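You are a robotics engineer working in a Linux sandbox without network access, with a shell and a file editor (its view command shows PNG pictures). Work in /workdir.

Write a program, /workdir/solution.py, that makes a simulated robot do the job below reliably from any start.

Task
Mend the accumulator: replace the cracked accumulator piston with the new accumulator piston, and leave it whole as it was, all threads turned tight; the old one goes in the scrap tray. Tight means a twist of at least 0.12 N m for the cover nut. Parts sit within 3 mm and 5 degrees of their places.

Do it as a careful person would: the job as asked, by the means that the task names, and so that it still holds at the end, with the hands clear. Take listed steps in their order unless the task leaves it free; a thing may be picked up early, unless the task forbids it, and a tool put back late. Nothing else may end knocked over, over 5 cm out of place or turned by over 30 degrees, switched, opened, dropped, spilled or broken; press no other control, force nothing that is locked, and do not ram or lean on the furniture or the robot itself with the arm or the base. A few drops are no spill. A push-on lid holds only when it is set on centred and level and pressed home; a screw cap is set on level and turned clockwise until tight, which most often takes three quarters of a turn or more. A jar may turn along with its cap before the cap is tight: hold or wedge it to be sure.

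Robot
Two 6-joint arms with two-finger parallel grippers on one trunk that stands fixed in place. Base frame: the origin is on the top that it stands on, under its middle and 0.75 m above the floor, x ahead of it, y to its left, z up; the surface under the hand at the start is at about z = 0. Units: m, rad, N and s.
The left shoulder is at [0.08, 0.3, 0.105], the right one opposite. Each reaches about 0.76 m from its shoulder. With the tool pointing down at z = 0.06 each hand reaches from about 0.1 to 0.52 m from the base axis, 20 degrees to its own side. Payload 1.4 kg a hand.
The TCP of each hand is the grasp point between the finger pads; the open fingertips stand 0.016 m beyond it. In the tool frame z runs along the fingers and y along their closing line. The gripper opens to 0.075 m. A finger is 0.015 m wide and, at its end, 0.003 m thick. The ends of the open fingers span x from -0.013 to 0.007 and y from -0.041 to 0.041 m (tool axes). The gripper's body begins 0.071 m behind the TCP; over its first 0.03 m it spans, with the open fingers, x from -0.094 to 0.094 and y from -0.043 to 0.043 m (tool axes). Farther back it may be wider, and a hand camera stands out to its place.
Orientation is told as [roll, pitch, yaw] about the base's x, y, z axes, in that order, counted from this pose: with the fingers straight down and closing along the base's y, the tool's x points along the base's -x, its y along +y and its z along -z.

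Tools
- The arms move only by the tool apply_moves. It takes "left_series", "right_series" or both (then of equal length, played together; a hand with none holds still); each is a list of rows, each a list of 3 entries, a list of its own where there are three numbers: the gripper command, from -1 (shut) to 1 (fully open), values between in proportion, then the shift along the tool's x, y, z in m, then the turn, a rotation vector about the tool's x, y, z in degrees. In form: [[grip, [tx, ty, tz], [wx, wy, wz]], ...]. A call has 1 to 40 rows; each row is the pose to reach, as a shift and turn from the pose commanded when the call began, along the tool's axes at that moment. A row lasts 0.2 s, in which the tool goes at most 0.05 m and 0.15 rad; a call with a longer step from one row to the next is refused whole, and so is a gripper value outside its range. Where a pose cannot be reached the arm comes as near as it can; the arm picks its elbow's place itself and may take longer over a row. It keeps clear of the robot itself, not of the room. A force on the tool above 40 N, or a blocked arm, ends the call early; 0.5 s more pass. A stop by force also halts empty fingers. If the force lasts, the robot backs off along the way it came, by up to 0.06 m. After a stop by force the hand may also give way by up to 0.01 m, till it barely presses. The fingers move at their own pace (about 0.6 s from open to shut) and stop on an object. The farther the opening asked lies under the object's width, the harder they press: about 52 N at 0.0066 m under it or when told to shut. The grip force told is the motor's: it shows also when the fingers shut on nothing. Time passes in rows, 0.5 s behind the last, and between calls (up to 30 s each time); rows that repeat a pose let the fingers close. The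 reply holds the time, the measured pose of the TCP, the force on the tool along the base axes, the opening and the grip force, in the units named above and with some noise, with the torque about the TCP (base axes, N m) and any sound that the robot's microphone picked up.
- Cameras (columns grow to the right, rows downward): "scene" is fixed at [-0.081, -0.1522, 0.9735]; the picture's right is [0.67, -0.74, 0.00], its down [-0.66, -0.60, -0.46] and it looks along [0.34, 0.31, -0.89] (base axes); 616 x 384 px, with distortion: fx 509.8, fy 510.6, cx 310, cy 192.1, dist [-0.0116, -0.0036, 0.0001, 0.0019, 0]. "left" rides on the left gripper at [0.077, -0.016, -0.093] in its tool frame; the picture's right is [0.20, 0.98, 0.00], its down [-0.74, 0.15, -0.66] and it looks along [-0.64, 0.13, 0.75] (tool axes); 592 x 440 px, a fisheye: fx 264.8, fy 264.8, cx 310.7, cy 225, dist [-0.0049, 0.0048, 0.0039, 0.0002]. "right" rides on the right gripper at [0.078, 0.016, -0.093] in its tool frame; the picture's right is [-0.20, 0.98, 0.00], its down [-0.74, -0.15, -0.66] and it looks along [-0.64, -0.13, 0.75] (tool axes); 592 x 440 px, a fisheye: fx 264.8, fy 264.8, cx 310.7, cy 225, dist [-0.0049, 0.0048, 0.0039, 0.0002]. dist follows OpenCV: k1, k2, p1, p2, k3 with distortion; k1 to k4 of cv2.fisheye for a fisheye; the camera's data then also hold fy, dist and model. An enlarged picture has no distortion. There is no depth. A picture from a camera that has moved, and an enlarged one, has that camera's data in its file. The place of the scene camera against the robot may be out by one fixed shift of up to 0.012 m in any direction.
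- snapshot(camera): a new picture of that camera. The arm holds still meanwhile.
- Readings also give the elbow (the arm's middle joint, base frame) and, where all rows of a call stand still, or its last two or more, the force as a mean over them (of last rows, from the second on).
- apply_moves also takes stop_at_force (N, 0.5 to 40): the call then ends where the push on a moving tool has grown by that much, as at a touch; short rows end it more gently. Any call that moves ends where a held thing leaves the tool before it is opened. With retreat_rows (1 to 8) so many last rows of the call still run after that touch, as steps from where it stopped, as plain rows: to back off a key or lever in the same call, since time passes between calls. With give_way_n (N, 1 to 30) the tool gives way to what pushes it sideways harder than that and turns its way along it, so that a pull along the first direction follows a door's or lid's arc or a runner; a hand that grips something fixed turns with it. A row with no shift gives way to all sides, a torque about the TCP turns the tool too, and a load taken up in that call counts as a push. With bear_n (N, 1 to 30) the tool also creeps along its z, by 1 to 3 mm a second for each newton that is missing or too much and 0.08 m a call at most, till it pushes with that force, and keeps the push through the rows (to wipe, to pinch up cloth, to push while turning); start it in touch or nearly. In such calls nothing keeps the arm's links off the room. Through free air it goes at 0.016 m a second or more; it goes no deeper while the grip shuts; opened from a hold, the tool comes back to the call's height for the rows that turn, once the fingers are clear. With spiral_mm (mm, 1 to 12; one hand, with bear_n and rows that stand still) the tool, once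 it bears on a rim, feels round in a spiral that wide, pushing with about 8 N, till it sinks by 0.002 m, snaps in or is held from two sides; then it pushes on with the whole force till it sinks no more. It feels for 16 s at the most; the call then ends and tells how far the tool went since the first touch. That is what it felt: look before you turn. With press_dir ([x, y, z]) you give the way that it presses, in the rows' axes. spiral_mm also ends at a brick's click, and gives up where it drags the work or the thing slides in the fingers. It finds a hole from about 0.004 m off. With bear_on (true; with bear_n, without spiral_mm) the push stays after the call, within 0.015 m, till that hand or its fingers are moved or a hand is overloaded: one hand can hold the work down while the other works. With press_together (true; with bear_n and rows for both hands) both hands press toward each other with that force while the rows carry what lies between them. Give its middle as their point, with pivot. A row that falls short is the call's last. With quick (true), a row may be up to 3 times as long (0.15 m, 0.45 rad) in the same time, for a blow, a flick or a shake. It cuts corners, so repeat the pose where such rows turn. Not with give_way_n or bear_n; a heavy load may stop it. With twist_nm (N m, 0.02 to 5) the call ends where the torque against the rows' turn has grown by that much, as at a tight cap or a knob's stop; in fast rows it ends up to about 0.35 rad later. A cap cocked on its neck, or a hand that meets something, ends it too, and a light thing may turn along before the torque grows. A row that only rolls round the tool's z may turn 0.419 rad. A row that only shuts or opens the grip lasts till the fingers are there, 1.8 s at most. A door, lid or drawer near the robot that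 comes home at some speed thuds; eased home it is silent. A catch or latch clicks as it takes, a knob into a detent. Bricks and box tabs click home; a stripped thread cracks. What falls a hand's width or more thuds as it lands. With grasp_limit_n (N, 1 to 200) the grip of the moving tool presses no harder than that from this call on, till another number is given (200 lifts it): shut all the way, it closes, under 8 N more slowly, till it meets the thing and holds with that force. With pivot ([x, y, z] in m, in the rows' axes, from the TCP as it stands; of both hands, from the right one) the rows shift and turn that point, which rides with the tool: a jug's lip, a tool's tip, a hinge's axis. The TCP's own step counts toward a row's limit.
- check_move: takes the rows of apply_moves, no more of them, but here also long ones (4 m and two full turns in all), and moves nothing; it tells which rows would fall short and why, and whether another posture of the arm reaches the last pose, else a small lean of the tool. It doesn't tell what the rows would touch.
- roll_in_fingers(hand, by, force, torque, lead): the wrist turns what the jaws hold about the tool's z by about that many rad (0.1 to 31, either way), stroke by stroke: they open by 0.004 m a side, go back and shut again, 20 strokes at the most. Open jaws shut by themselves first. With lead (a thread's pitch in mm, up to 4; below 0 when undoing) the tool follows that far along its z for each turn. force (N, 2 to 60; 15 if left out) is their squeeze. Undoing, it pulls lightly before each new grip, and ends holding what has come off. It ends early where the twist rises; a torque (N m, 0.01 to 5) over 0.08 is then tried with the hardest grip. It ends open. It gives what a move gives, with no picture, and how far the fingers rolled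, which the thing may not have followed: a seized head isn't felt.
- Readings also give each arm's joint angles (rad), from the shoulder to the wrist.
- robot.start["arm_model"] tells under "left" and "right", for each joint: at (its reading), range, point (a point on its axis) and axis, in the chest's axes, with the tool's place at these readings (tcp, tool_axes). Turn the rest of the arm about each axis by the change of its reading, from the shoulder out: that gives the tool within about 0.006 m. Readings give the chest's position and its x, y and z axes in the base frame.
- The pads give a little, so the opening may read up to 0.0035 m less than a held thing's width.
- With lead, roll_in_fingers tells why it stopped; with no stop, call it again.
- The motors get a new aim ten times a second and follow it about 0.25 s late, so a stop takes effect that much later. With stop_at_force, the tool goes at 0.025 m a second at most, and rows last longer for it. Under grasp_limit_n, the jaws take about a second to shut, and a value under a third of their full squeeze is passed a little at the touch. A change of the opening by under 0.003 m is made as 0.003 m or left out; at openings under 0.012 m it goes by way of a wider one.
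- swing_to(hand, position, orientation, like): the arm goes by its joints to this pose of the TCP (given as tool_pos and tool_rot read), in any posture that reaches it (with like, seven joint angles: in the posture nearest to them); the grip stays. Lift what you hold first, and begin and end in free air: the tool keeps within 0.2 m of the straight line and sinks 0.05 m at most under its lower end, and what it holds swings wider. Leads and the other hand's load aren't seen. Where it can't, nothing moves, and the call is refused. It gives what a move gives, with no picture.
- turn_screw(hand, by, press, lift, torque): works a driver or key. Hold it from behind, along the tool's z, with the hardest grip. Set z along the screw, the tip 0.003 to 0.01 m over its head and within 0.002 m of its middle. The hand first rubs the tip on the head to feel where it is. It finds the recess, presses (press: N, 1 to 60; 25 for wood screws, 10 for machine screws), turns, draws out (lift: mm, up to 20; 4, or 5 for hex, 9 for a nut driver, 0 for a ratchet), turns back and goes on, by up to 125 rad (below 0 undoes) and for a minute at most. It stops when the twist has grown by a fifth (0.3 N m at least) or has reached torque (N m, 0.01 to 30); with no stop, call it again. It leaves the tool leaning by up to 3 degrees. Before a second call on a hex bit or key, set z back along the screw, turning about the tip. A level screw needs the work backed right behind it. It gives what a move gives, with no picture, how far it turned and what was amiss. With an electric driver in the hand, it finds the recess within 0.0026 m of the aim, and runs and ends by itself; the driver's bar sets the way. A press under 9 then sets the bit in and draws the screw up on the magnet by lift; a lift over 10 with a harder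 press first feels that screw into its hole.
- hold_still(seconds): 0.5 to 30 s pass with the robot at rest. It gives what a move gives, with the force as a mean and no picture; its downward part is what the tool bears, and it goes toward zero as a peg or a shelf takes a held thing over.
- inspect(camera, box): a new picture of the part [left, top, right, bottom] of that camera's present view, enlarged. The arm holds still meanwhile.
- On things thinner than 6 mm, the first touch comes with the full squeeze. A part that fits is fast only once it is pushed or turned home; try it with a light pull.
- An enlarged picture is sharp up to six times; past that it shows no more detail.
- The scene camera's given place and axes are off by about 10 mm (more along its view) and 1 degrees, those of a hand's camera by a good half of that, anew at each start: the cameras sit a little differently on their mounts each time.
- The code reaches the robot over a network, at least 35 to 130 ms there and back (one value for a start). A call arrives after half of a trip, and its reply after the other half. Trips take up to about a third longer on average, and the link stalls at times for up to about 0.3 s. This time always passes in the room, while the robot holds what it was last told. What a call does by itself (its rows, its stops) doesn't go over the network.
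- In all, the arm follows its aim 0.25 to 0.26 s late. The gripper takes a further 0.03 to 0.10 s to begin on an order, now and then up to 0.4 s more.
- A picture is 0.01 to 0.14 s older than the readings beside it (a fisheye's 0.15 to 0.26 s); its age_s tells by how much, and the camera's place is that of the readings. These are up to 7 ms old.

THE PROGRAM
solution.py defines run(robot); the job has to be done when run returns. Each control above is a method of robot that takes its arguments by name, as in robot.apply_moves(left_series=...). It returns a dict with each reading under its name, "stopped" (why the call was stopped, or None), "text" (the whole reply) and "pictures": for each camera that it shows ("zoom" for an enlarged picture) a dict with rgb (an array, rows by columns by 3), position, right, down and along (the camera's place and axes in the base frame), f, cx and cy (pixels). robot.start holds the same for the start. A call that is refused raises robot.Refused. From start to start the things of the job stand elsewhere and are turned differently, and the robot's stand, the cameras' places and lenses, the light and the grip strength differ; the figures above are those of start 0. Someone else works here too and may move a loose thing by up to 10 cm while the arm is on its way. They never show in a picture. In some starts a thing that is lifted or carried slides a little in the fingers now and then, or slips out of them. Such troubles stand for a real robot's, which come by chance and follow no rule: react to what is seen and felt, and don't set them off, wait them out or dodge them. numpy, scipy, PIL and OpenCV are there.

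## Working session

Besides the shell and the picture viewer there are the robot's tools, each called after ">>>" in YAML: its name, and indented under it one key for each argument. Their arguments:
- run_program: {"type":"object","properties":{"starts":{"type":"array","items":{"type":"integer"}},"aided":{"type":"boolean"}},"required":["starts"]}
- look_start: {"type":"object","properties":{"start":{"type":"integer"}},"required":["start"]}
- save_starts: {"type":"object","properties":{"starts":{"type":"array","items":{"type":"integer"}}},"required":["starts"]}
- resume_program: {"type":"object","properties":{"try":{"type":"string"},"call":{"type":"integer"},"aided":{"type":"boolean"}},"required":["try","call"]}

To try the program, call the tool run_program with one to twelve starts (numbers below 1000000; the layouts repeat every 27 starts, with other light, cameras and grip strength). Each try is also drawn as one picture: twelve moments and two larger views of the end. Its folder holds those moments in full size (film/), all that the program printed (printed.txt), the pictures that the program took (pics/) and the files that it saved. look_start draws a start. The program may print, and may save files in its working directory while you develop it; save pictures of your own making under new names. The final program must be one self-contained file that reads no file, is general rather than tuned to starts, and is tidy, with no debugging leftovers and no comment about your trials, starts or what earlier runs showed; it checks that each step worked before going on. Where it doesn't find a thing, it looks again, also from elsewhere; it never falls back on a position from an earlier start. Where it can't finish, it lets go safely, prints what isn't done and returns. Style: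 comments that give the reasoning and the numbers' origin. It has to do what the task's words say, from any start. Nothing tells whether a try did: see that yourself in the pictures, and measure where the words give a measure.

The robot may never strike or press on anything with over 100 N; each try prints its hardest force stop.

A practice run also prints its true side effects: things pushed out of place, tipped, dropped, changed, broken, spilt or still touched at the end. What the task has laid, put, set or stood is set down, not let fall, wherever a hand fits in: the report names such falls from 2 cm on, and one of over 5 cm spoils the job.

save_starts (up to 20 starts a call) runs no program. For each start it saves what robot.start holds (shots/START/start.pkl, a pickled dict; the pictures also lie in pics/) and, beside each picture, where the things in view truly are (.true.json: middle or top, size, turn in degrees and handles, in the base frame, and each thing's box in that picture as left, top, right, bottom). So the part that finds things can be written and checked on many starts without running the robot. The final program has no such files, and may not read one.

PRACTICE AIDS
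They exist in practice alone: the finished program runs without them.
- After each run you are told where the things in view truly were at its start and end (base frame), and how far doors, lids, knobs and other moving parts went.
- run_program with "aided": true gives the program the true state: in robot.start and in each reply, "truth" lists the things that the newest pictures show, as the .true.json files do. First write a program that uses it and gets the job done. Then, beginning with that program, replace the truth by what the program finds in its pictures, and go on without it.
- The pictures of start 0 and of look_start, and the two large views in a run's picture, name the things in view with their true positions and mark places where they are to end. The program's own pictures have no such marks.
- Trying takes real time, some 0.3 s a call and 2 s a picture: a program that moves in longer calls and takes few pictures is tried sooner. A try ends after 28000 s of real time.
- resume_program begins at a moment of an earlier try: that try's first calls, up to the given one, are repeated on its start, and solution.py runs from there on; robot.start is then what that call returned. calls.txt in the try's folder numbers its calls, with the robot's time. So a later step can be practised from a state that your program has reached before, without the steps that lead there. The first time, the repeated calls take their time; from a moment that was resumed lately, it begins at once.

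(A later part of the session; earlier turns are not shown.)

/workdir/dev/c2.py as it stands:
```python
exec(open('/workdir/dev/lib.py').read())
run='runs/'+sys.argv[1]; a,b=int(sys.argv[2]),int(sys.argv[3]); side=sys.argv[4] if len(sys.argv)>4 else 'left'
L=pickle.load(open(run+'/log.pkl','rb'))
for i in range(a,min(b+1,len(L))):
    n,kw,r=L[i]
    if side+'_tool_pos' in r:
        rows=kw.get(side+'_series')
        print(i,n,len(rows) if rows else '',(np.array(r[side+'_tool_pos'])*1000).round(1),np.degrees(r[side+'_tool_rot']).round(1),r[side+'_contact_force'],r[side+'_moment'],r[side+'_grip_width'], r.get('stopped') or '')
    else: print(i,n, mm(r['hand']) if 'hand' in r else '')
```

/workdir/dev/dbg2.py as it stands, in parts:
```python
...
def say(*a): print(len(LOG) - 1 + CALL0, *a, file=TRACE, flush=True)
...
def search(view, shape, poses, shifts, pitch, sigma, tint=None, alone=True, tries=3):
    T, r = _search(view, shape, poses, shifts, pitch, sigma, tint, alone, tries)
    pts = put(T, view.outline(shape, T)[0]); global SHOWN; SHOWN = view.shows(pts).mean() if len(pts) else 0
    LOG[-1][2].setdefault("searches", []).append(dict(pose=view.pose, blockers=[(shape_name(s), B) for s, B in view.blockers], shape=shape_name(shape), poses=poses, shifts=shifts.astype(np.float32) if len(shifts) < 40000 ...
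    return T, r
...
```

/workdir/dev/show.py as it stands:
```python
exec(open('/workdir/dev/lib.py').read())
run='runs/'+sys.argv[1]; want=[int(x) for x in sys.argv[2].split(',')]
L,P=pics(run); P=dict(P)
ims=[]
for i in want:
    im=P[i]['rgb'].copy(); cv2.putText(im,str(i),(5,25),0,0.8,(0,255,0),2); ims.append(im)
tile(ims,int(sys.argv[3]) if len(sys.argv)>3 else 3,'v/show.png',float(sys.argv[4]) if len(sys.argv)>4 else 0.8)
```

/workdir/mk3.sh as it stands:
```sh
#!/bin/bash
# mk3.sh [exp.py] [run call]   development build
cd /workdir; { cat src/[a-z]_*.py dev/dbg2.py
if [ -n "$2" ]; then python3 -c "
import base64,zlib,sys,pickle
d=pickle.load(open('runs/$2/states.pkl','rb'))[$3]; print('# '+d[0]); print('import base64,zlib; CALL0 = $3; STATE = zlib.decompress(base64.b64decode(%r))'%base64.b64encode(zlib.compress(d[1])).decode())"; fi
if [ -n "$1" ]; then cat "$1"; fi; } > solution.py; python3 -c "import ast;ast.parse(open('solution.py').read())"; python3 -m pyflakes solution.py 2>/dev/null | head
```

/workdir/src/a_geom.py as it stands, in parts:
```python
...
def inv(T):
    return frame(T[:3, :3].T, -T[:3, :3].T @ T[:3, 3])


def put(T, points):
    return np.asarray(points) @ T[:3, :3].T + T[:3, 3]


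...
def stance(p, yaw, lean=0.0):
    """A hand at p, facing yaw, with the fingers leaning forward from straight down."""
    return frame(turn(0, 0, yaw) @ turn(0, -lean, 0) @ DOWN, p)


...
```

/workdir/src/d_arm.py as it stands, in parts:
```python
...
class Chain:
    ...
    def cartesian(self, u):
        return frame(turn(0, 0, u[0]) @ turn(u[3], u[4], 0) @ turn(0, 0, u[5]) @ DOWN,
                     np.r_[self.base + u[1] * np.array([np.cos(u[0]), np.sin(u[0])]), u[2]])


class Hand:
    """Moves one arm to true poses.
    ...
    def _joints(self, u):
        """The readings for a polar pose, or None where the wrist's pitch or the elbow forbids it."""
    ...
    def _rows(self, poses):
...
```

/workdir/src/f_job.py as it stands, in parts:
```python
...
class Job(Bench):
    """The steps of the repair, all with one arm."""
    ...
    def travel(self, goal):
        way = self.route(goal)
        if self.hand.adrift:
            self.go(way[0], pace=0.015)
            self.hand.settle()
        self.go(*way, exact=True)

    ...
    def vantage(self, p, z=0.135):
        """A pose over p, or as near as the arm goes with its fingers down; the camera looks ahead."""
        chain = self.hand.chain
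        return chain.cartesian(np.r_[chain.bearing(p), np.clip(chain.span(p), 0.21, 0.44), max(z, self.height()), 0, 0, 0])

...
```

```bash
cd /workdir; echo "--- 9"; awk '/== take cover nut/{n++} n>=3' runs/022_start9/trace.txt | cut -c1-120 | tail -60; echo "--- 5"; tail -22 runs/022_start5/trace.txt | cut -c1-220; echo "--- 10"; awk '/== take new/{n++} n>=1' runs/022_start10/trace.txt | cut -c1-120 | head -50
```

```text
--- 9
220 == take cover nut t 398.2
224       spot cover nut 20 0.69/1.00 312.3 327.1 1.3 -0.1 -0.1 152.8
227       spot cover nut 15 0.55/1.00 312.7 323.4 2.1 -0.2 0.3 -176.7
229       spot cover nut 5 0.61/1.00 308.8 324.0 5.2 0.0 0.2 -153.6
231    shut cover nut 0.0 44.7
236       spot cover nut 20 0.72/1.00 311.5 326.6 6.2 0.1 0.2 -132.9
239       spot cover nut 15 0.61/1.00 308.4 327.3 8.1 0.2 -0.0 -112.1
241       spot cover nut 5 0.63/1.00 306.3 322.6 10.1 0.3 -0.1 -111.3
244       spot cover nut 20 0.71/1.00 309.2 326.0 10.7 0.4 -0.1 -130.6
247       spot cover nut 15 0.61/1.00 306.2 326.4 12.7 0.5 -0.2 -129.1
249       spot cover nut 5 0.63/1.00 304.5 325.4 11.5 0.3 -0.5 -114.6
251    shut cover nut 0.0 44.8
256       spot cover nut 20 0.69/1.00 309.0 325.8 12.2 0.2 -0.5 -86.6
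259       spot cover nut 15 0.64/1.00 308.1 319.0 13.5 0.6 -0.5 -116.3
261       spot cover nut 5 0.66/1.00 304.9 322.1 12.6 0.6 -0.3 -110.8
263    shut cover nut 0.0 44.5
268       spot cover nut 20 0.71/1.00 307.6 325.5 13.3 0.7 -0.1 -135.2
271       spot cover nut 15 0.65/1.00 305.5 327.5 14.1 1.0 0.1 -112.5
273       spot cover nut 5 0.64/1.00 304.7 323.0 12.1 1.3 0.5 -118.9
275    shut cover nut 0.0 44.4
277 == end t 474.3
--- 5
535       seat cracked piston 0.68/1.00 0.2 0.3 -0.2 -0.1 0.1 0.0
537       sight 0.73/0.83 -0.3 -0.5 -0.2 -0.1 0.1 -0.0
539    shut cracked piston 0.0147 59.7
540 == put cracked piston t 875.3
543          true cracked accumulator piston [274, 5, 123] -101.0 1
543       spot scrap tray 20 0.76/0.72 264.1 -4.2 -0.7 -0.1 -0.0 -88.6
546          true cracked accumulator piston [272, 0, 86] -101.0 1
546       spot scrap tray 20 0.79/0.77 263.6 -4.9 -1.2 -0.4 -0.2 -88.6
549          true cracked accumulator piston [271, -2, 58] -101.0 0
549       held cracked piston 0.68/0.74 0.2 0.0 41.9 -0.1 -0.0 -46.3
552    set down -0.001 short 0.0 [-0.2, 0.9, 1.6]
553    set down 0.004 short 3.7 [0.8, -1.1, 5.6]
557          true cracked accumulator piston [270, -1, 26] -102.0 0
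557       spot cracked piston 10 0.79/0.98 264.2 -3.9 3.7 -0.2 0.2 -10.1
557       spot scrap tray 20 0.88/0.88 264.1 -2.7 -1.0 0.6 0.1 -88.5
557 == take new piston t 899.3
561       spot new piston 20 0.84/1.00 211.9 317.8 -1.1 0.5 0.2 3.7
562    !! left hand would fall short: row 8, 9 (row 8: the arm would meet the robot's body; short by 0.003 m and 0.0 rad; no clear posture reaches the last pose from here; it does 
565       spot new piston 15 0.89/1.00 211.5 319.2 -0.4 1.0 0.4 3.7
567       spot new piston 5 0.87/0.97 211.3 318.8 -0.0 1.1 0.6 3.7
568    !! left hand out of reach, approached as far as the arm can: row 4 (row 4: the arm would meet the robot's body; short by 0.004 m and 0.035 rad)
569 == end t 921.5
--- 10
414 == take new piston t 721.1
418       spot new piston 20 0.83/1.00 201.8 108.7 1.1 0.2 -0.1 0.2
422       spot new piston 15 0.84/1.00 200.7 108.5 2.0 0.2 0.3 0.2
426       spot new piston 5 0.83/0.97 200.8 108.7 2.7 0.3 0.4 0.2
430    shut new piston 0.0146 58.5
431 == put new piston t 750.4
434          true new accumulator piston [285, -18, 117] 12.0 2
434       sight 0.75/0.78 -0.7 -1.2 0.4 0.1 0.3 0.1
434       held new piston 0.67/0.73 1.5 0.1 44.4 -0.1 0.2 70.7
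438          true new accumulator piston [286, -19, 80] 12.0 1
438       sight 0.78/0.86 -0.5 -0.0 -0.2 -0.1 0.1 0.0
438       held new piston 0.64/0.73 1.3 0.0 45.1 -0.0 0.5 70.7
438    off [1.2 1.  1.5]
442          true new accumulator piston [285, -20, 80] 12.0 0
442       sight 0.77/0.85 0.3 0.2 0.4 -0.0 -0.1 -0.1
442       held new piston 0.67/0.73 1.4 0.1 44.8 -0.1 0.4 70.7
442    off [-0.   0.2  1.3]
443    entered to 4.6 [0.6, -0.5, 1.8]
445          true new accumulator piston [285, -20, 50] 12.0 0
445       sight 0.78/0.89 -0.4 0.6 -0.2 0.2 0.1 -0.0
445       held new piston 0.54/0.23 1.9 -0.0 39.0 -0.8 0.2 70.7
445    above its seat 5.6 [2.0, 2.1, 4.5]
449          true new accumulator piston [286, -19, 72] 12.0 1
449       sight 0.78/0.84 0.2 -0.6 0.1 -0.1 -0.1 0.1
449       held new piston 0.64/0.63 1.6 0.1 44.8 0.0 0.6 70.7
449    off [ 0.6  1.  -6.2]
453          true new accumulator piston [286, -17, 80] 12.0 1
453       sight 0.80/0.87 0.3 0.1 -0.2 -0.0 -0.1 -0.0
453       held new piston 0.65/0.73 1.3 -0.0 45.0 0.1 0.4 70.7
453    off [1.  2.3 1.4]
457          true new accumulator piston [286, -21, 78] 12.0 1
457       sight 0.75/0.83 0.1 -0.2 0.0 0.0 0.0 -0.1
457       held new piston 0.67/0.73 1.4 -0.1 44.8 0.2 0.3 70.7
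457    off [ 0.5 -0.9 -0.7]
458    entered to 6.2 [5.7, 5.3, 1.0]
460       sight 0.76/0.88 -0.3 0.5 0.0 0.1 0.0 -0.0
460       held new piston 0.54/0.22 1.9 0.2 39.1 -0.5 0.1 70.7
460    above its seat 5.4 [3.5, 3.5, 6.2]
464          true new accumulator piston [286, -18, 73] 12.0 0
464       sight 0.79/0.86 -0.2 -0.4 -0.1 -0.1 0.1 0.1
464       held new piston 0.65/0.64 1.7 -0.0 44.7 0.2 0.6 70.7
464    off [ 0.3  1.3 -5.6]
467          true new accumulator piston [286, -19, 78] 12.0 1
467       sight 0.82/0.86 0.3 -0.2 -0.3 0.0 -0.1 -0.1
467       held new piston 0.67/0.73 1.4 -0.1 44.8 0.1 0.3 70.7
467    off [ 0.1  0.3 -0.1]
468    entered to 6.6 [-1.0, -1.2, 0.8]
470       sight 0.78/0.88 -0.1 0.8 1.0 0.2 0.0 0.0
470       held new piston 0.56/0.23 1.9 0.1 39.3 -0.7 0.2 70.7
470    above its seat 5.3 [4.9, 5.5, 3.2]
```

```bash
cd /workdir && awk '/== take spring/{n++} n>=2' runs/022_start14/trace.txt | cut -c1-110 | head -150
```

```text
460 == take spring t 807.5
464       spot spring 20 0.97/1.00 140.4 90.7 1.9 0.2 -0.2 -18.8
467       spot spring 15 0.88/1.00 138.4 91.1 2.7 -0.5 -0.5 -18.8
469       spot spring 5 0.84/1.00 137.3 91.5 2.8 -0.4 -0.5 -18.8
471    shut spring 0.0228 51.1
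472 == put spring t 826.0
475          true narrow spring [286, 31, 111] -90.0 0
475       sight 0.82/0.91 0.1 -1.3 -1.0 0.1 -0.2 -0.2
475       held spring 0.63/0.69 -0.4 0.3 28.2 -0.4 0.4 -50.1
479          true narrow spring [285, 30, 91] -90.0 1
479       sight 0.78/0.88 -0.6 -0.2 -0.4 -0.0 -0.0 -0.1
479       held spring 0.64/0.69 -0.6 0.2 28.6 -0.3 0.6 -50.1
479    off [-0.2  0.   0.1]
480    entered to 6.2 [5.7, -6.1, 1.2]
482          true narrow spring [284, 30, 61] -91.0 1
482       sight 0.79/0.86 0.1 0.1 -0.4 -0.1 0.1 0.3
482       held spring 0.56/0.56 -0.6 -0.0 28.4 -0.3 0.6 -50.0
482    above its seat 0.4 [0.0, -0.3, 4.4]
486          true narrow spring [284, 30, 61] -91.0 0
486       sight 0.81/0.92 0.7 1.2 2.0 0.0 -0.0 0.0
486       seat spring 0.58/0.80 -0.7 -0.5 -0.5 0.1 -0.2 -0.0
486 == take cover t 846.0
490       spot cover 20 0.92/1.00 325.7 215.5 -5.5 0.9 0.1 32.1
493       spot cover 15 0.82/0.97 324.3 213.8 -5.5 1.2 0.2 32.1
495       spot cover 5 0.76/0.88 323.6 212.9 -5.0 1.3 0.2 32.2
497    shut cover 0.0373 51.2
498 == put cover t 865.1
501          true accumulator cover [300, 31, 112] -90.0 0
501       sight 0.58/0.51 -0.5 -0.8 -1.7 0.1 -0.1 -0.2
501       held cover 0.73/0.83 -0.2 0.3 25.9 -1.1 0.6 -49.9
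504          true accumulator cover [299, 30, 91] -90.0 0
504       sight 0.55/0.48 -0.1 -0.5 0.1 0.1 -0.0 0.1
504       held cover 0.74/0.83 -0.2 0.3 25.9 -1.1 0.6 -49.9
504    off [0.3 0.3 0. ]
505    entered to 4.6 [0.6, 0.3, 1.4]
507          true accumulator cover [298, 31, 67] -90.0 0
507       sight 0.50/0.45 -0.6 -0.3 -0.1 -0.1 0.0 -0.0
507       held cover 0.68/0.63 -0.1 0.2 25.8 -1.1 0.7 -49.9
507    above its seat 0.1 [1.9, -1.4, 5.3]
511       sight 0.48/0.51 -0.1 1.7 1.6 0.1 0.1 0.0
511       seat cover 0.71/0.66 -0.1 0.5 -0.1 0.0 0.1 0.1
511 == take cover nut t 883.2
515       spot cover nut 20 0.89/1.00 295.7 345.6 -7.1 0.3 -0.5 137.5
518       spot cover nut 15 0.90/1.00 294.6 343.2 -6.9 0.7 -1.0 137.7
520       spot cover nut 5 0.87/1.00 294.7 342.9 -6.4 0.6 -1.3 137.9
522    shut cover nut 0.0139 51.3
523 == put cover nut t 903.5
524    window [-90. 180.]
526          true cover nut [340, 30, 109] -165.0 2
526       sight 0.77/1.00 -1.6 1.7 -4.0 0.1 0.2 0.0
526       held cover nut 0.57/0.57 1.1 0.2 19.5 -0.4 -0.5 -120.4
530          true cover nut [339, 31, 83] -164.0 1
530       sight 0.77/0.95 -0.8 -0.8 0.2 -0.1 0.1 0.0
530       held cover nut 0.44/0.57 1.5 0.1 19.2 -0.9 -0.5 -119.7
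530    off [0.5 0.2 1.3]
531    entered to 4.7 [2.7, -2.2, 1.4]
533          true cover nut [338, 30, 72] -164.0 0
533       sight 0.76/0.93 1.1 0.8 1.0 -0.1 -0.1 0.1
533       held cover nut 0.47/0.57 1.3 0.0 19.6 -0.8 -0.7 -119.5
533    above its seat -0.7 [5.5, -4.6, 3.8]
537          true cover nut [338, 30, 71] 18.0 0
537       sight 0.76/0.94 -0.8 -1.0 -1.1 0.1 0.1 -0.1
537       seat cover nut 0.70/1.00 0.2 -0.5 6.6 0.1 0.0 -12.1
538    down [-0.1 -0.7 -1.1]
539    shut cover nut 0.0142 50.9
543          true cover nut [338, 30, 71] -164.0 0
543       sight 0.73/0.94 -0.2 -0.1 0.1 0.0 -0.0 -0.1
543       seat cover nut 0.66/1.00 0.2 -0.4 6.0 0.1 0.1 -13.6
544    down [-0.5  0.5 -1.1]
545    shut cover nut 0.0142 51.1
549          true cover nut [338, 30, 70] 15.0 0
549       sight 0.76/0.94 -0.2 0.1 0.3 -0.1 0.1 -0.0
549       seat cover nut 0.66/1.00 0.5 0.0 4.3 0.0 0.1 -14.5
550    down [-0.5 -0.2 -1.5]
551    shut cover nut 0.0175 51.2
555          true cover nut [338, 30, 70] -164.0 0
555       sight 0.76/0.94 0.3 0.0 -0.2 0.1 -0.1 0.0
555       seat cover nut 0.64/1.00 0.5 -0.1 3.8 0.0 0.1 -12.6
556    down [-0.3  1.2 -1. ]
557    shut cover nut 0.0175 50.9
561          true cover nut [338, 30, 69] 17.0 0
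561       sight 0.77/0.94 -0.0 0.2 -0.1 -0.0 0.0 0.1
561       seat cover nut 0.66/1.00 0.4 -0.3 3.7 0.1 0.1 -13.5
562    down [ 0.1 -0.2 -0.9]
563    shut cover nut 0.0175 51.0
567          true cover nut [338, 30, 68] -163.0 0
567       sight 0.75/0.94 0.2 -0.2 -0.1 -0.0 0.0 -0.0
567       seat cover nut 0.65/1.00 0.4 -0.2 2.9 0.0 0.0 -12.7
568    down [-1.7  1.2 -2.9]
569    shut cover nut 0.0175 50.8
573          true cover nut [338, 30, 68] 17.0 0
573       sight 0.77/0.94 -0.4 -0.0 0.3 0.0 -0.1 -0.0
573       seat cover nut 0.67/1.00 0.3 -0.3 2.5 0.1 0.0 -12.5
574    down [-0.2 -0.1 -1.9]
575    shut cover nut 0.0175 50.9
579          true cover nut [338, 30, 67] -163.0 0
579       sight 0.74/0.94 -0.0 -0.2 -0.0 -0.1 -0.0 -0.0
579       seat cover nut 0.61/1.00 0.2 -0.4 2.1 0.1 0.1 -12.5
580    down [-0.3 -0.1  0.1]
581    shut cover nut 0.0142 51.4
585          true cover nut [338, 30, 66] 16.0 0
585       sight 0.75/0.94 0.0 0.3 -0.1 0.1 0.0 0.1
585       seat cover nut 0.61/1.00 0.2 -0.4 1.7 0.1 0.0 -12.5
586    down [ 0.6 -0.6  0.2]
587    shut cover nut 0.0142 50.8
591          true cover nut [338, 30, 66] -163.0 0
591       sight 0.77/0.97 0.1 0.0 0.1 0.1 -0.1 -0.1
591       seat cover nut 0.63/0.82 0.2 -0.4 1.0 0.1 0.0 -11.8
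592    down [ 1.7 -1.7  2.3]
593    shut cover nut 0.0139 50.9
597          true cover nut [338, 30, 65] 16.0 0
597       sight 0.77/0.97 0.2 -0.2 -0.2 -0.1 -0.0 0.1
597       seat cover nut 0.56/0.54 0.2 -0.2 -0.1 0.0 0.1 -14.0
599    down [-0.2  0.5 -1.2]
600    shut cover nut 0.0175 51.4
604          true cover nut [338, 30, 65] -164.0 0
604       sight 0.73/0.97 -0.3 0.1 0.2 0.0 0.1 -0.0
604       seat cover nut 0.58/0.54 0.2 -0.2 -0.8 0.0 0.0 -13.4
605    down [ 0.2 -0.9 -0. ]
606    shut cover nut 0.0142 50.3
607    !! stopped in row 5 (left hand): the torque grew by the amount asked; the commanded pose is now the mea
607    twist -0.2
608    twist 0.36
614          true cover nut [338, 30, 64] 178.0 0
614       sight 0.75/0.97 0.1 -0.1 -0.4 -0.1 -0.1 -0.0
614       seat cover nut 0.63/0.57 0.3 -0.3 -0.4 0.0 0.0 27.6
614 == take cover nut t 1077.8
618       spot cover nut 20 0.88/1.00 382.2 352.9 -4.1 0.8 -0.7 128.0
621       spot cover nut 15 0.90/1.00 382.5 351.2 -3.7 0.9 -1.3 127.8
623       spot cover nut 5 0.89/1.00 383.0 350.5 -3.5 0.6 -1.5 127.9
627    shut cover nut 0.0139 51.0
628 == put cover nut t 1100.7
629    window [-90. 180.]
631          true cover nut [259, 78, 101] 71.0 1
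631       sight 0.74/0.97 -0.2 -1.8 0.4 0.1 -0.3 -0.1
631       held cover nut 0.46/0.59 1.9 0.0 19.0 -0.5 -1.1 -119.7
633          true cover nut [259, 77, 81] 71.0 1
633       sight 0.70/0.93 -0.3 -0.6 0.5 -0.1 -0.0 -0.1
633       held cover nut 0.47/0.59 1.3 0.1 19.9 -0.8 -1.0 -119.7
633    off [ 0.5  1.  -0.9]
637          true cover nut [258, 76, 82] 71.0 1
637       sight 0.70/0.93 0.0 0.2 0.1 0.0 0.1 -0.0
637       held cover nut 0.49/0.59 1.3 0.2 19.9 -0.8 -1.0 -119.9
637    off [ 0.2 -0.1  0.4]
638    entered to 5.5 [0.6, 0.9, 4.7]
640          true cover nut [258, 76, 72] 71.0 0
640       sight 0.68/0.91 0.5 0.2 -0.1 -0.2 0.0 0.1
640       held cover nut 0.51/0.59 1.9 -0.0 19.1 -0.6 -1.2 -119.6
640    above its seat 0.3 [0.8, -0.6, 4.8]
644          true cover nut [258, 76, 71] -108.0 0
```

```bash
cd /workdir && awk '$1>=196 && $1<=236' runs/022_start9/trace.txt | cut -c1-200; python3 dev/c2.py 022_start9 205 219; python3 dev/show.py 022_start9 214,224,227,229 4 0.6
```

```text
198          true cover nut [201, 48, 71] 43.0 0
198       sight 0.58/0.74 0.1 -0.2 0.1 0.1 -0.0 -0.0
198       seat cover nut 0.83/1.00 -0.1 -0.2 7.0 0.0 0.0 -1.9
199    down [-0.3  0.3 -0.3]
200    shut cover nut 0.0141 58.3
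202    pull 0.4
206          true cover nut [201, 48, 72] -137.0 0
206       sight 0.60/0.73 -0.5 0.5 -0.3 0.1 0.1 0.0
206       seat cover nut 0.93/1.00 -0.1 -0.1 7.7 0.0 0.0 -1.5
207    down [-0.1  0.6  0.2]
208    shut cover nut 0.0141 57.8
210    pull 7.2
211 == put cover nut t 382.1
213          true cover nut [293, 342, 121] 37.0 2
213    place bare 1.00
215    !! stopped in row 11 (left hand): the held thing left the tool; the commanded pose is now the measured one
215 == slipped cover nut t 389.6
220          true cover nut [310, 331, 6] 99.0 180
220       sight 0.70/0.97 -1.2 -0.9 2.3 0.1 0.0 0.1
220       seat cover nut 0.03/0.53 0.3 -0.1 -0.2 0.0 0.1 -14.4
220 == take cover nut t 398.2
224       spot cover nut 20 0.69/1.00 312.3 327.1 1.3 -0.1 -0.1 152.8
227       spot cover nut 15 0.55/1.00 312.7 323.4 2.1 -0.2 0.3 -176.7
229       spot cover nut 5 0.61/1.00 308.8 324.0 5.2 0.0 0.2 -153.6
231    shut cover nut 0.0 44.7
236       spot cover nut 20 0.72/1.00 311.5 326.6 6.2 0.1 0.2 -132.9
205 apply_moves 17 [210.5  53.1  99.3] [  -2.3    0.2 -166.7] [1.2, 0.7, 2.4] [0.01, 0.07, -0.06] 0.0281 
206 inspect [208.3, 46.7, 99.3, -178.4, -22.7, 0.1]
207 apply_moves 3 [210.6  53.8  87.2] [  -2.4    0.6 -166.8] [0.8, 1.2, 2.7] [0.0, 0.08, -0.02] 0.0281 
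208 apply_moves 1 [210.9  53.5  87. ] [  -2.3    0.6 -166.8] [0.2, 0.4, 5.0] [0.09, 0.18, -0.04] 0.0141 
209 apply_moves 12 [206.7  54.3  90.4] [ 1.2  0.5 12.5] [3.6, -4.2, 2.2] [-0.1, 0.03, -0.08] 0.0141 
210 apply_moves 2 [204.7  56.7  97.6] [ 1.1  0.6 12.8] [-1.1, 0.6, -3.1] [-0.04, -0.05, 0.0] 0.0141 
211 apply_moves 6 [203.4  59.2 128.1] [ 1.1  0.6 12.8] [-0.3, 0.8, -3.8] [-0.01, -0.06, -0.06] 0.0141 
212 apply_moves 21 [292.2 340.5 135.2] [0.7 2.2 6.8] [0.2, 1.5, 2.2] [-0.06, 0.03, -0.1] 0.0141 
213 inspect [299.3, 336.0, 133.9, -12.5, 179.5, 0.2]
214 check_move 
215 apply_moves 12 [291.8 339.6  55.3] [0.2 2.6 6.9] [-0.4, 0.4, 2.1] [-0.05, 0.07, -0.03] 0.0 stopped in row 11 (left hand): the held thing left the tool; the commanded pose is now the measured one
216 apply_moves 1 [291.8 339.8  55.3] [0.2 2.5 6.9] [-0.5, 0.3, -0.3] [0.0, -0.01, -0.01] 0.0281 
217 apply_moves 5 [290.2 339.7 118.2] [0.5 2.2 6.9] [-0.2, 0.5, -3.2] [-0.02, -0.06, -0.06] 0.0281 
218 swing_to  [289.8 339.5 118.3] [0.4 2.4 6.9] [0.4, 1.2, -0.5] [-0.05, -0.01, -0.01] 0.0281 
219 apply_moves 24 [197.7   3.3 127.6] [  0.7   2.  -67.3] [1.0, 0.4, 1.9] [-0.01, 0.1, -0.05] 0.0281 Traceback (most recent call last):
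  File "/workdir/dev/show.py", line 6, in <module>
    im=P[i]['rgb'].copy(); cv2.putText(im,str(i),(5,25),0,0.8,(0,255,0),2); ims.append(im)
       ~^^^
KeyError: 214
```

```bash
cd /workdir && grep -h "window\|==" runs/022_start5/trace.txt | head -20; grep "!!" runs/022_start10/trace.txt | cut -c1-200; grep -A3 "place bare" runs/022_start*/trace.txt | grep -c plan; grep -h "place bare" runs/022_start*/trace.txt | awk '{print $4}' | sort | uniq -c
cat > dev/e17.py <<'E'
def main(robot):
    job = Job(robot); job.hand = h = Hand(robot, "left"); job.travel(job.vantage(np.array([0.26, 0.2, 0]), 0.12))
    rolls = np.arange(-110, 111, 10)
    for z in (0.02, 0.045, 0.08, 0.1):
        for r in np.arange(0.10, 0.20, 0.01):
            rows = h._rows([h.chain.cartesian(np.r_[-0.6, r, z, 0, 0, np.radians(a)]) for a in rolls])
            t = robot._r.check_move(**rows)["text"]
            m = re.search(r"fall short: row ([\d, ]+)", t)
            bad = [int(x) for x in re.findall(r"\d+", m.group(1))] if m else []
            say("%.3f %.2f" % (z, r), "".join("x" if k + 1 in bad else "." for k in range(len(rolls))), t[:150] if r < 0.105 else "")
E
./mk3.sh dev/e17.py
```

```text
27 == take cover nut t 57.9
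29    window [-84. 180.]
113 == put cover nut t 215.8
125 == take cover nut t 232.2
130    window [41. 60.]
371 == put cover nut t 583.6
384 == take cover nut t 602.1
385    window [-112.  180.]
471 == put cover nut t 762.3
485 == take cover t 785.6
496 == put cover t 807.3
508 == take spring t 825.1
519 == put spring t 845.0
531 == take cracked piston t 861.4
540 == put cracked piston t 875.3
557 == take new piston t 899.3
569 == end t 921.5
259    !! stopped in row 1 (right hand): the force on the tool passed its limit at 40 N (the readings are from after the stop); the commanded pose is now the measured one
0
      1 0.98
     26 1.00
```

>>> run_program:
  starts: [5]
  aided: true

```text
start 5: the program ran to its end; ended at 10 s after 43 calls; force stops 0; side effects: none; picture: runs/023_start5/film.png
truly, at the start (base frame, m): new accumulator piston middle [0.213, 0.318, 0.022], turned 35.0 degrees; accumulator cover middle [0.198, 0.18, 0.067], turned -90.0 degrees; cover nut middle [0.238, 0.18, 0.065], turned -90.0 degrees; cover nut middle [0.158, 0.226, 0.065], turned -90.0 degrees; cover nut middle [0.159, 0.134, 0.065], turned -90.0 degrees; scrap tray top [0.27, 0.0, 0.004], turned -90.0 degrees; leaflet middle [0.514, -0.42, 0.133], turned -90.0 degrees; pump cover middle [0.26, -0.25, 0.012], turned -90.0 degrees; leaflet middle [0.456, 0.179, 0.133], turned -90.0 degrees; pump dowel middle [0.305, -0.455, 0.017], turned -90.0 degrees; pump dowel middle [0.305, -0.495, 0.017], turned -90.0 degrees; pump body middle [0.185, -0.42, 0.018], turned -90.0 degrees; outer rotor middle [0.15, -0.275, 0.006], turned -90.0 degrees; pump screw middle [0.305, -0.535, 0.014], turned -90.0 degrees; pump screw middle [0.305, -0.575, 0.014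], turned -90.0 degrees; scrap tray middle [0.27, 0.0, 0.014], turned -90.0 degrees
truly, at the end (base frame, m): new accumulator piston middle [0.213, 0.318, 0.022], turned 35.0 degrees; accumulator cover middle [0.198, 0.18, 0.067], turned -90.0 degrees; cover nut middle [0.238, 0.18, 0.065], turned -90.0 degrees; cover nut middle [0.158, 0.226, 0.065], turned -90.0 degrees; cover nut middle [0.159, 0.134, 0.065], turned -90.0 degrees; scrap tray top [0.27, 0.0, 0.004], turned -90.0 degrees; leaflet middle [0.514, -0.42, 0.133], turned -90.0 degrees; pump cover middle [0.26, -0.25, 0.012], turned -90.0 degrees; leaflet middle [0.456, 0.179, 0.133], turned -90.0 degrees; pump dowel middle [0.305, -0.455, 0.017], turned -90.0 degrees; scrap tray middle [0.27, 0.0, 0.014], turned -90.0 degrees; pump dowel middle [0.305, -0.495, 0.017], turned -90.0 degrees; pump body middle [0.185, -0.42, 0.018], turned -90.0 degrees; outer rotor middle [0.15, -0.275, 0.006], turned -90.0 degrees; pump screw middle [0.305, -0.535, 0.014], turned -90.0 degrees; pump screw middle [0.305, -0.575, 0.014], turned -90.0 degrees
```

```bash
cd /workdir && cat runs/023_start5/trace.txt | cut -c1-200
```

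```text
3 0.020 0.10 xxxxxxxxxxxxxxxxxxxxxxx left hand would fall short: row 1, 2, 3, 4, 5, 6, 7, 8, 9, 10, 11, 12, 13, 14, 15, 16, 17, 18, 19, 20, 21, 22, 23 (row 1: the arm would meet the robot
3 0.020 0.11 xxxxxxxxxxxxxxxxxxxxxxx 
3 0.020 0.12 xxxxxxxxxxxxxxxxxxxxxxx 
3 0.020 0.13 xxxxxxxxxxxxxxxxxxxxxxx 
3 0.020 0.14 xxxxxxxxxxxxxxxxxxxxxxx 
3 0.020 0.15 ........xxxxxxxxxxxxxxx 
3 0.020 0.16 .........xxxxxxxxxxxxxx 
3 0.020 0.17 ....................... 
3 0.020 0.18 ....................... 
3 0.020 0.19 ....................... 
3 0.045 0.10 xxxxxxxxxxxxxxxxxxxxxxx left hand would fall short: row 1, 2, 3, 4, 5, 6, 7, 8, 9, 10, 11, 12, 13, 14, 15, 16, 17, 18, 19, 20, 21, 22, 23 (row 1: the arm would meet the robot
3 0.045 0.11 xxxxxxxxxxxxxxxxxxxxxxx 
3 0.045 0.12 xxxxxxxxxxxxxxxxxxxxxxx 
3 0.045 0.13 xxxxxxxxxxxxxxxxxxxxxxx 
3 0.045 0.14 ........xxxxxxxxxxxxxxx 
3 0.045 0.15 .........xxxxxxxxxxxxxx 
3 0.045 0.16 ....................... 
3 0.045 0.17 ....................... 
3 0.045 0.18 ....................... 
3 0.045 0.19 ....................... 
3 0.080 0.10 xxxxxxxxxxxxxxxxxxxxxxx left hand would fall short: row 1, 2, 3, 4, 5, 6, 7, 8, 9, 10, 11, 12, 13, 14, 15, 16, 17, 18, 19, 20, 21, 22, 23 (row 1: the arm would meet the robot
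3 0.080 0.11 xxxxxxxxxxxxxxxxxxxxxxx 
3 0.080 0.12 xxx......xxxxxxxxxxxxxx 
3 0.080 0.13 ..........xxxxxxxxxxxxx 
3 0.080 0.14 ....................... 
3 0.080 0.15 ....................... 
3 0.080 0.16 ....................... 
3 0.080 0.17 ....................... 
3 0.080 0.18 ....................... 
3 0.080 0.19 ....................... 
3 0.100 0.10 xxxxxxxxxxxxxxxxxxxxxxx left hand would fall short: row 1, 2, 3, 4, 5, 6, 7, 8, 9, 10, 11, 12, 13, 14, 15, 16, 17, 18, 19, 20, 21, 22, 23 (row 1: the arm would meet the robot
3 0.100 0.11 xxxxxxxxxxxxxxxxxxxxxxx 
3 0.100 0.12 ......................x 
3 0.100 0.13 ....................... 
3 0.100 0.14 ....................... 
3 0.100 0.15 ....................... 
3 0.100 0.16 ....................... 
3 0.100 0.17 ....................... 
3 0.100 0.18 ....................... 
3 0.100 0.19 ....................... 
```

```bash
cd /workdir && cat > dev/e17.py <<'E'
def main(robot):
    job = Job(robot); job.hand = h = Hand(robot, "left"); job.travel(job.vantage(np.array([0.26, 0.2, 0]), 0.12))
    rolls = np.arange(-110, 111, 20); rs = np.arange(0.2, 0.05, -0.004)
    say("roll", rolls)
    for z in (0.08, 0.043, 0.02):
        for lean in (0, -0.1, -0.2, -0.3, 0.15):
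            out = []
            for a in rolls:
                rows = h._rows([stance(np.r_[h.chain.base + r * np.array([np.cos(-0.6), np.sin(-0.6)]), z], -0.6 + np.radians(a), lean) for r in rs])
                t = robot._r.check_move(**rows)["text"]
                m = re.search(r"fall short: row (\d+)", t)
                out.append("%3.0f%s" % (1000 * rs[int(m.group(1)) - 1], "b" if "robot's body" in t else "?") if m else "  ok")
            say("%.3f %5.2f" % (z, lean), *out)
    say(t)
    for r in (0.12, 0.2): say(h._joints(np.r_[-0.6, r, 0.08, 0, 0, 0]), h.chain.range, put(inv(h.chain.home), h.chain.points))
E
./mk3.sh dev/e17.py
```

```text
(no output)
```

>>> run_program:
  starts: [5]
  aided: true

```text
start 5: the program ran to its end; ended at 29 s after 183 calls; force stops 0; side effects: none; picture: runs/024_start5/film.png
truly, at the start (base frame, m): new accumulator piston middle [0.213, 0.318, 0.022], turned 35.0 degrees; accumulator cover middle [0.198, 0.18, 0.067], turned -90.0 degrees; cover nut middle [0.238, 0.18, 0.065], turned -90.0 degrees; cover nut middle [0.158, 0.226, 0.065], turned -90.0 degrees; cover nut middle [0.159, 0.134, 0.065], turned -90.0 degrees; scrap tray top [0.27, 0.0, 0.004], turned -90.0 degrees; leaflet middle [0.514, -0.42, 0.133], turned -90.0 degrees; pump cover middle [0.26, -0.25, 0.012], turned -90.0 degrees; leaflet middle [0.456, 0.179, 0.133], turned -90.0 degrees; pump dowel middle [0.305, -0.455, 0.017], turned -90.0 degrees; pump dowel middle [0.305, -0.495, 0.017], turned -90.0 degrees; pump body middle [0.185, -0.42, 0.018], turned -90.0 degrees; outer rotor middle [0.15, -0.275, 0.006], turned -90.0 degrees; pump screw middle [0.305, -0.535, 0.014], turned -90.0 degrees; pump screw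 middle [0.305, -0.575, 0.014], turned -90.0 degrees; scrap tray middle [0.27, 0.0, 0.014], turned -90.0 degrees
truly, at the end (base frame, m): new accumulator piston middle [0.213, 0.318, 0.022], turned 35.0 degrees; accumulator cover middle [0.198, 0.18, 0.067], turned -90.0 degrees; cover nut middle [0.238, 0.18, 0.065], turned -90.0 degrees; cover nut middle [0.158, 0.226, 0.065], turned -90.0 degrees; cover nut middle [0.159, 0.134, 0.065], turned -90.0 degrees; scrap tray top [0.27, 0.0, 0.004], turned -90.0 degrees; leaflet middle [0.514, -0.42, 0.133], turned -90.0 degrees; pump cover middle [0.26, -0.25, 0.012], turned -90.0 degrees; leaflet middle [0.456, 0.179, 0.133], turned -90.0 degrees; pump dowel middle [0.305, -0.455, 0.017], turned -90.0 degrees; scrap tray middle [0.27, 0.0, 0.014], turned -90.0 degrees; pump dowel middle [0.305, -0.495, 0.017], turned -90.0 degrees; pump body middle [0.185, -0.42, 0.018], turned -90.0 degrees; outer rotor middle [0.15, -0.275, 0.006], turned -90.0 degrees; pump screw middle [0.305, -0.535, 0.014], turned -90.0 degrees; pump screw middle [0.305, -0.575, 0.014], turned -90.0 degrees
```

```bash
cd /workdir && cat runs/024_start5/trace.txt | cut -c1-300; python3 dev/c2.py 022_start10 250 262 right; awk '$1>=245 && $1<=266' runs/022_start10/trace.txt | cut -c1-120
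```

```text
3 roll [-110  -90  -70  -50  -30  -10   10   30   50   70   90  110]
3 0.080  0.00 124b 116b 112b 100b 112b 124b  96b  80b 100b 116b 116b 124b
3 0.080 -0.10 128b 112b 112b 100b 100b 112b  84b  80b 100b 112b 116b 128b
3 0.080 -0.20 128b 112b 108b  96b  96b 104b  80b  76b  96b 108b 116b 128b
3 0.080 -0.30 128b 112b 104b  92b  92b 100b  72b  76b  92b 108b 112b 128b
3 0.080  0.15 124b 116b 120b 108b 132b 152b 116b  84b 104b 116b 116b 124b
3 0.043  0.00 136b 124b 124b 108b 144b 156b 128b  80b 104b 124b 128b 136b
3 0.043 -0.10 136b 124b 120b 108b 136b 144b 120b  72b  96b 120b 124b 136b
3 0.043 -0.20 136b 128b 116b 108b 128b 132b 108b  68b  92b 116b 124b 136b
3 0.043 -0.30 140b 132b 116b 108b 116b 116b 100b  64b  84b 112b 124b 136b
3 0.043  0.15 136b 128b 128b 116b 156b 172b 148b  92b 112b 128b 128b 136b
3 0.020  0.00 144b 136b 120b 116b 152b 160b 144b 100b 104b 120b 124b 136b
3 0.020 -0.10 160b 136b 120b 116b 144b 152b 128b  84b  96b 116b 124b 132b
3 0.020 -0.20 168b 136b 120b 116b 136b 140b 120b  80b  84b 112b 124b 132b
3 0.020 -0.30 172b 140b 120b 116b 128b 128b 108b  76b  72b 104b 120b 128b
3 0.020  0.15 136b 128b 124b 120b 160b 180b 160b 112b 112b 124b 128b 136b
3 left hand would fall short: row 17, 18, 19, 20, 21, 22, 23, 24, 25, 26, 27, 28, 29, 30, 31, 32, 33, 34, 35, 36, 37, 38 (row 17: the arm would meet the robot's body; short by 0.004 m and 0.0 rad; no clear posture reaches the last pose from here)
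3 [ 0.6001 -0.4169  2.3315  1.2271  1.5707  0.0002] [[-2.5831 -1.5359  0.0349 -1.5359  0.0349 -2.0595]
 [ 3.0194  2.0595  3.0543  1.5359  3.1067  2.0595]] [[ 0.2449  0.0075  0.0641]
 [ 0.2254  0.0066  0.023 ]
 [ 0.2083  0.0027 -0.2404]
 [-0.0439 -0.001  -0.2404]
 [-0.0835 -0.0006 -0.1664]
 [-0.044  -0.     -0.1311]]
3 [ 0.6001 -0.0901  2.091   1.1407  1.5707  0.0001] [[-2.5831 -1.5359  0.0349 -1.5359  0.0349 -2.0595]
 [ 3.0194  2.0595  3.0543  1.5359  3.1067  2.0595]] [[ 0.2449  0.0075  0.0641]
 [ 0.2254  0.0066  0.023 ]
 [ 0.2083  0.0027 -0.2404]
 [-0.0439 -0.001  -0.2404]
 [-0.0835 -0.0006 -0.1664]
 [-0.044  -0.     -0.1311]]
250 apply_moves 17 [256.3 -64.6  93.1] [ -0.6   2.8 -59.8] [0.2, -0.8, 3.0] [0.0, 0.11, 0.06] 0.0281 
251 inspect [263.3, -70.1, 92.7, -90.0, -155.7, -0.5]
252 apply_moves 3 [256.3 -63.6  81.4] [ -0.8   2.3 -59.7] [1.0, -1.2, 1.8] [0.03, 0.05, 0.07] 0.0281 
253 apply_moves 1 [256.2 -63.6  81.3] [ -0.9   2.4 -59.7] [-1.4, -2.1, 3.6] [0.01, 0.01, 0.02] 0.014 
254 apply_moves 12 [256.5 -65.2  79.6] [  0.8  -1.9 119.4] [3.0, 3.1, 0.8] [0.14, -0.24, -0.1] 0.014 
255 apply_moves 1 [256.9 -64.8  79.8] [  0.8  -2.  120.4] [3.7, 3.8, 1.0] [-0.11, -0.01, -0.03] 0.0281 
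256 apply_moves 17 [256.9 -64.2  94.4] [ -0.6   2.4 -59.8] [1.3, -1.2, 2.3] [-0.01, 0.08, 0.08] 0.0281 
257 inspect [263.8, -69.8, 94.5, 90.1, 155.6, 0.1]
258 apply_moves 3 [254.1 -63.6  79.7] [ -1.1   2.5 -59.5] [0.1, -0.1, 1.9] [-0.11, 0.03, 0.01] 0.0281 
259 apply_moves 1 [255.8 -62.9  80.5] [ -0.8   2.6 -59.5] [-0.5, 0.5, 0.0] [-0.2, -0.06, 0.03] 0.0143 stopped in row 1 (right hand): the force on the tool passed its limit at 40 N (the readings are from after the stop); the commanded pose is now the measured one
260 apply_moves 12 [256.6 -66.1  78.7] [  0.7  -1.7 119.6] [3.7, 3.1, 0.8] [0.14, -0.21, -0.09] 0.0143 
261 apply_moves 1 [255.  -64.6  78.3] [  1.1  -2.3 120.6] [2.8, 4.1, 1.3] [-0.02, -0.03, -0.08] 0.0281 
262 apply_moves 4 [252.6 -64.7 111.5] [  1.1  -2.3 121.3] [1.0, -0.4, -3.4] [0.04, -0.04, -0.04] 0.0281 
245          true cover nut [259, -66, 65] 89.0 0
245       sight 0.76/0.97 0.1 0.1 0.4 0.0 -0.1 -0.1
245       seat cover nut 0.64/0.77 0.0 -0.0 0.4 0.0 0.0 -1.1
246    down [-0.   0.2  0.4]
247    shut cover nut 0.014 58.2
251          true cover nut [259, -66, 66] -90.0 0
251       sight 0.74/0.97 -0.0 0.2 -0.3 0.1 0.0 0.1
251       seat cover nut 0.60/0.77 -0.1 0.1 1.2 -0.0 0.0 -1.3
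252    down [0.1 0.4 0.7]
253    shut cover nut 0.014 58.1
257          true cover nut [259, -66, 66] 90.0 0
257       sight 0.75/0.97 -0.5 -0.2 -0.2 -0.1 0.1 0.0
257       seat cover nut 0.52/0.77 -0.0 -0.1 1.6 0.0 -0.0 -2.0
258    down [-1.7  0.5 -1.3]
259    !! stopped in row 1 (right hand): the force on the tool passed its limit at 40 N (the readings are from after the
259    shut cover nut 0.0143 58.1
265          true cover nut [259, -66, 67] -91.0 0
265       sight 0.74/0.95 0.6 0.0 0.0 -0.0 0.0 -0.0
265       seat cover nut 0.55/1.00 0.1 -0.1 2.1 0.0 -0.0 -1.9
266    down [ 0.7 -0.2 -1.4]
```

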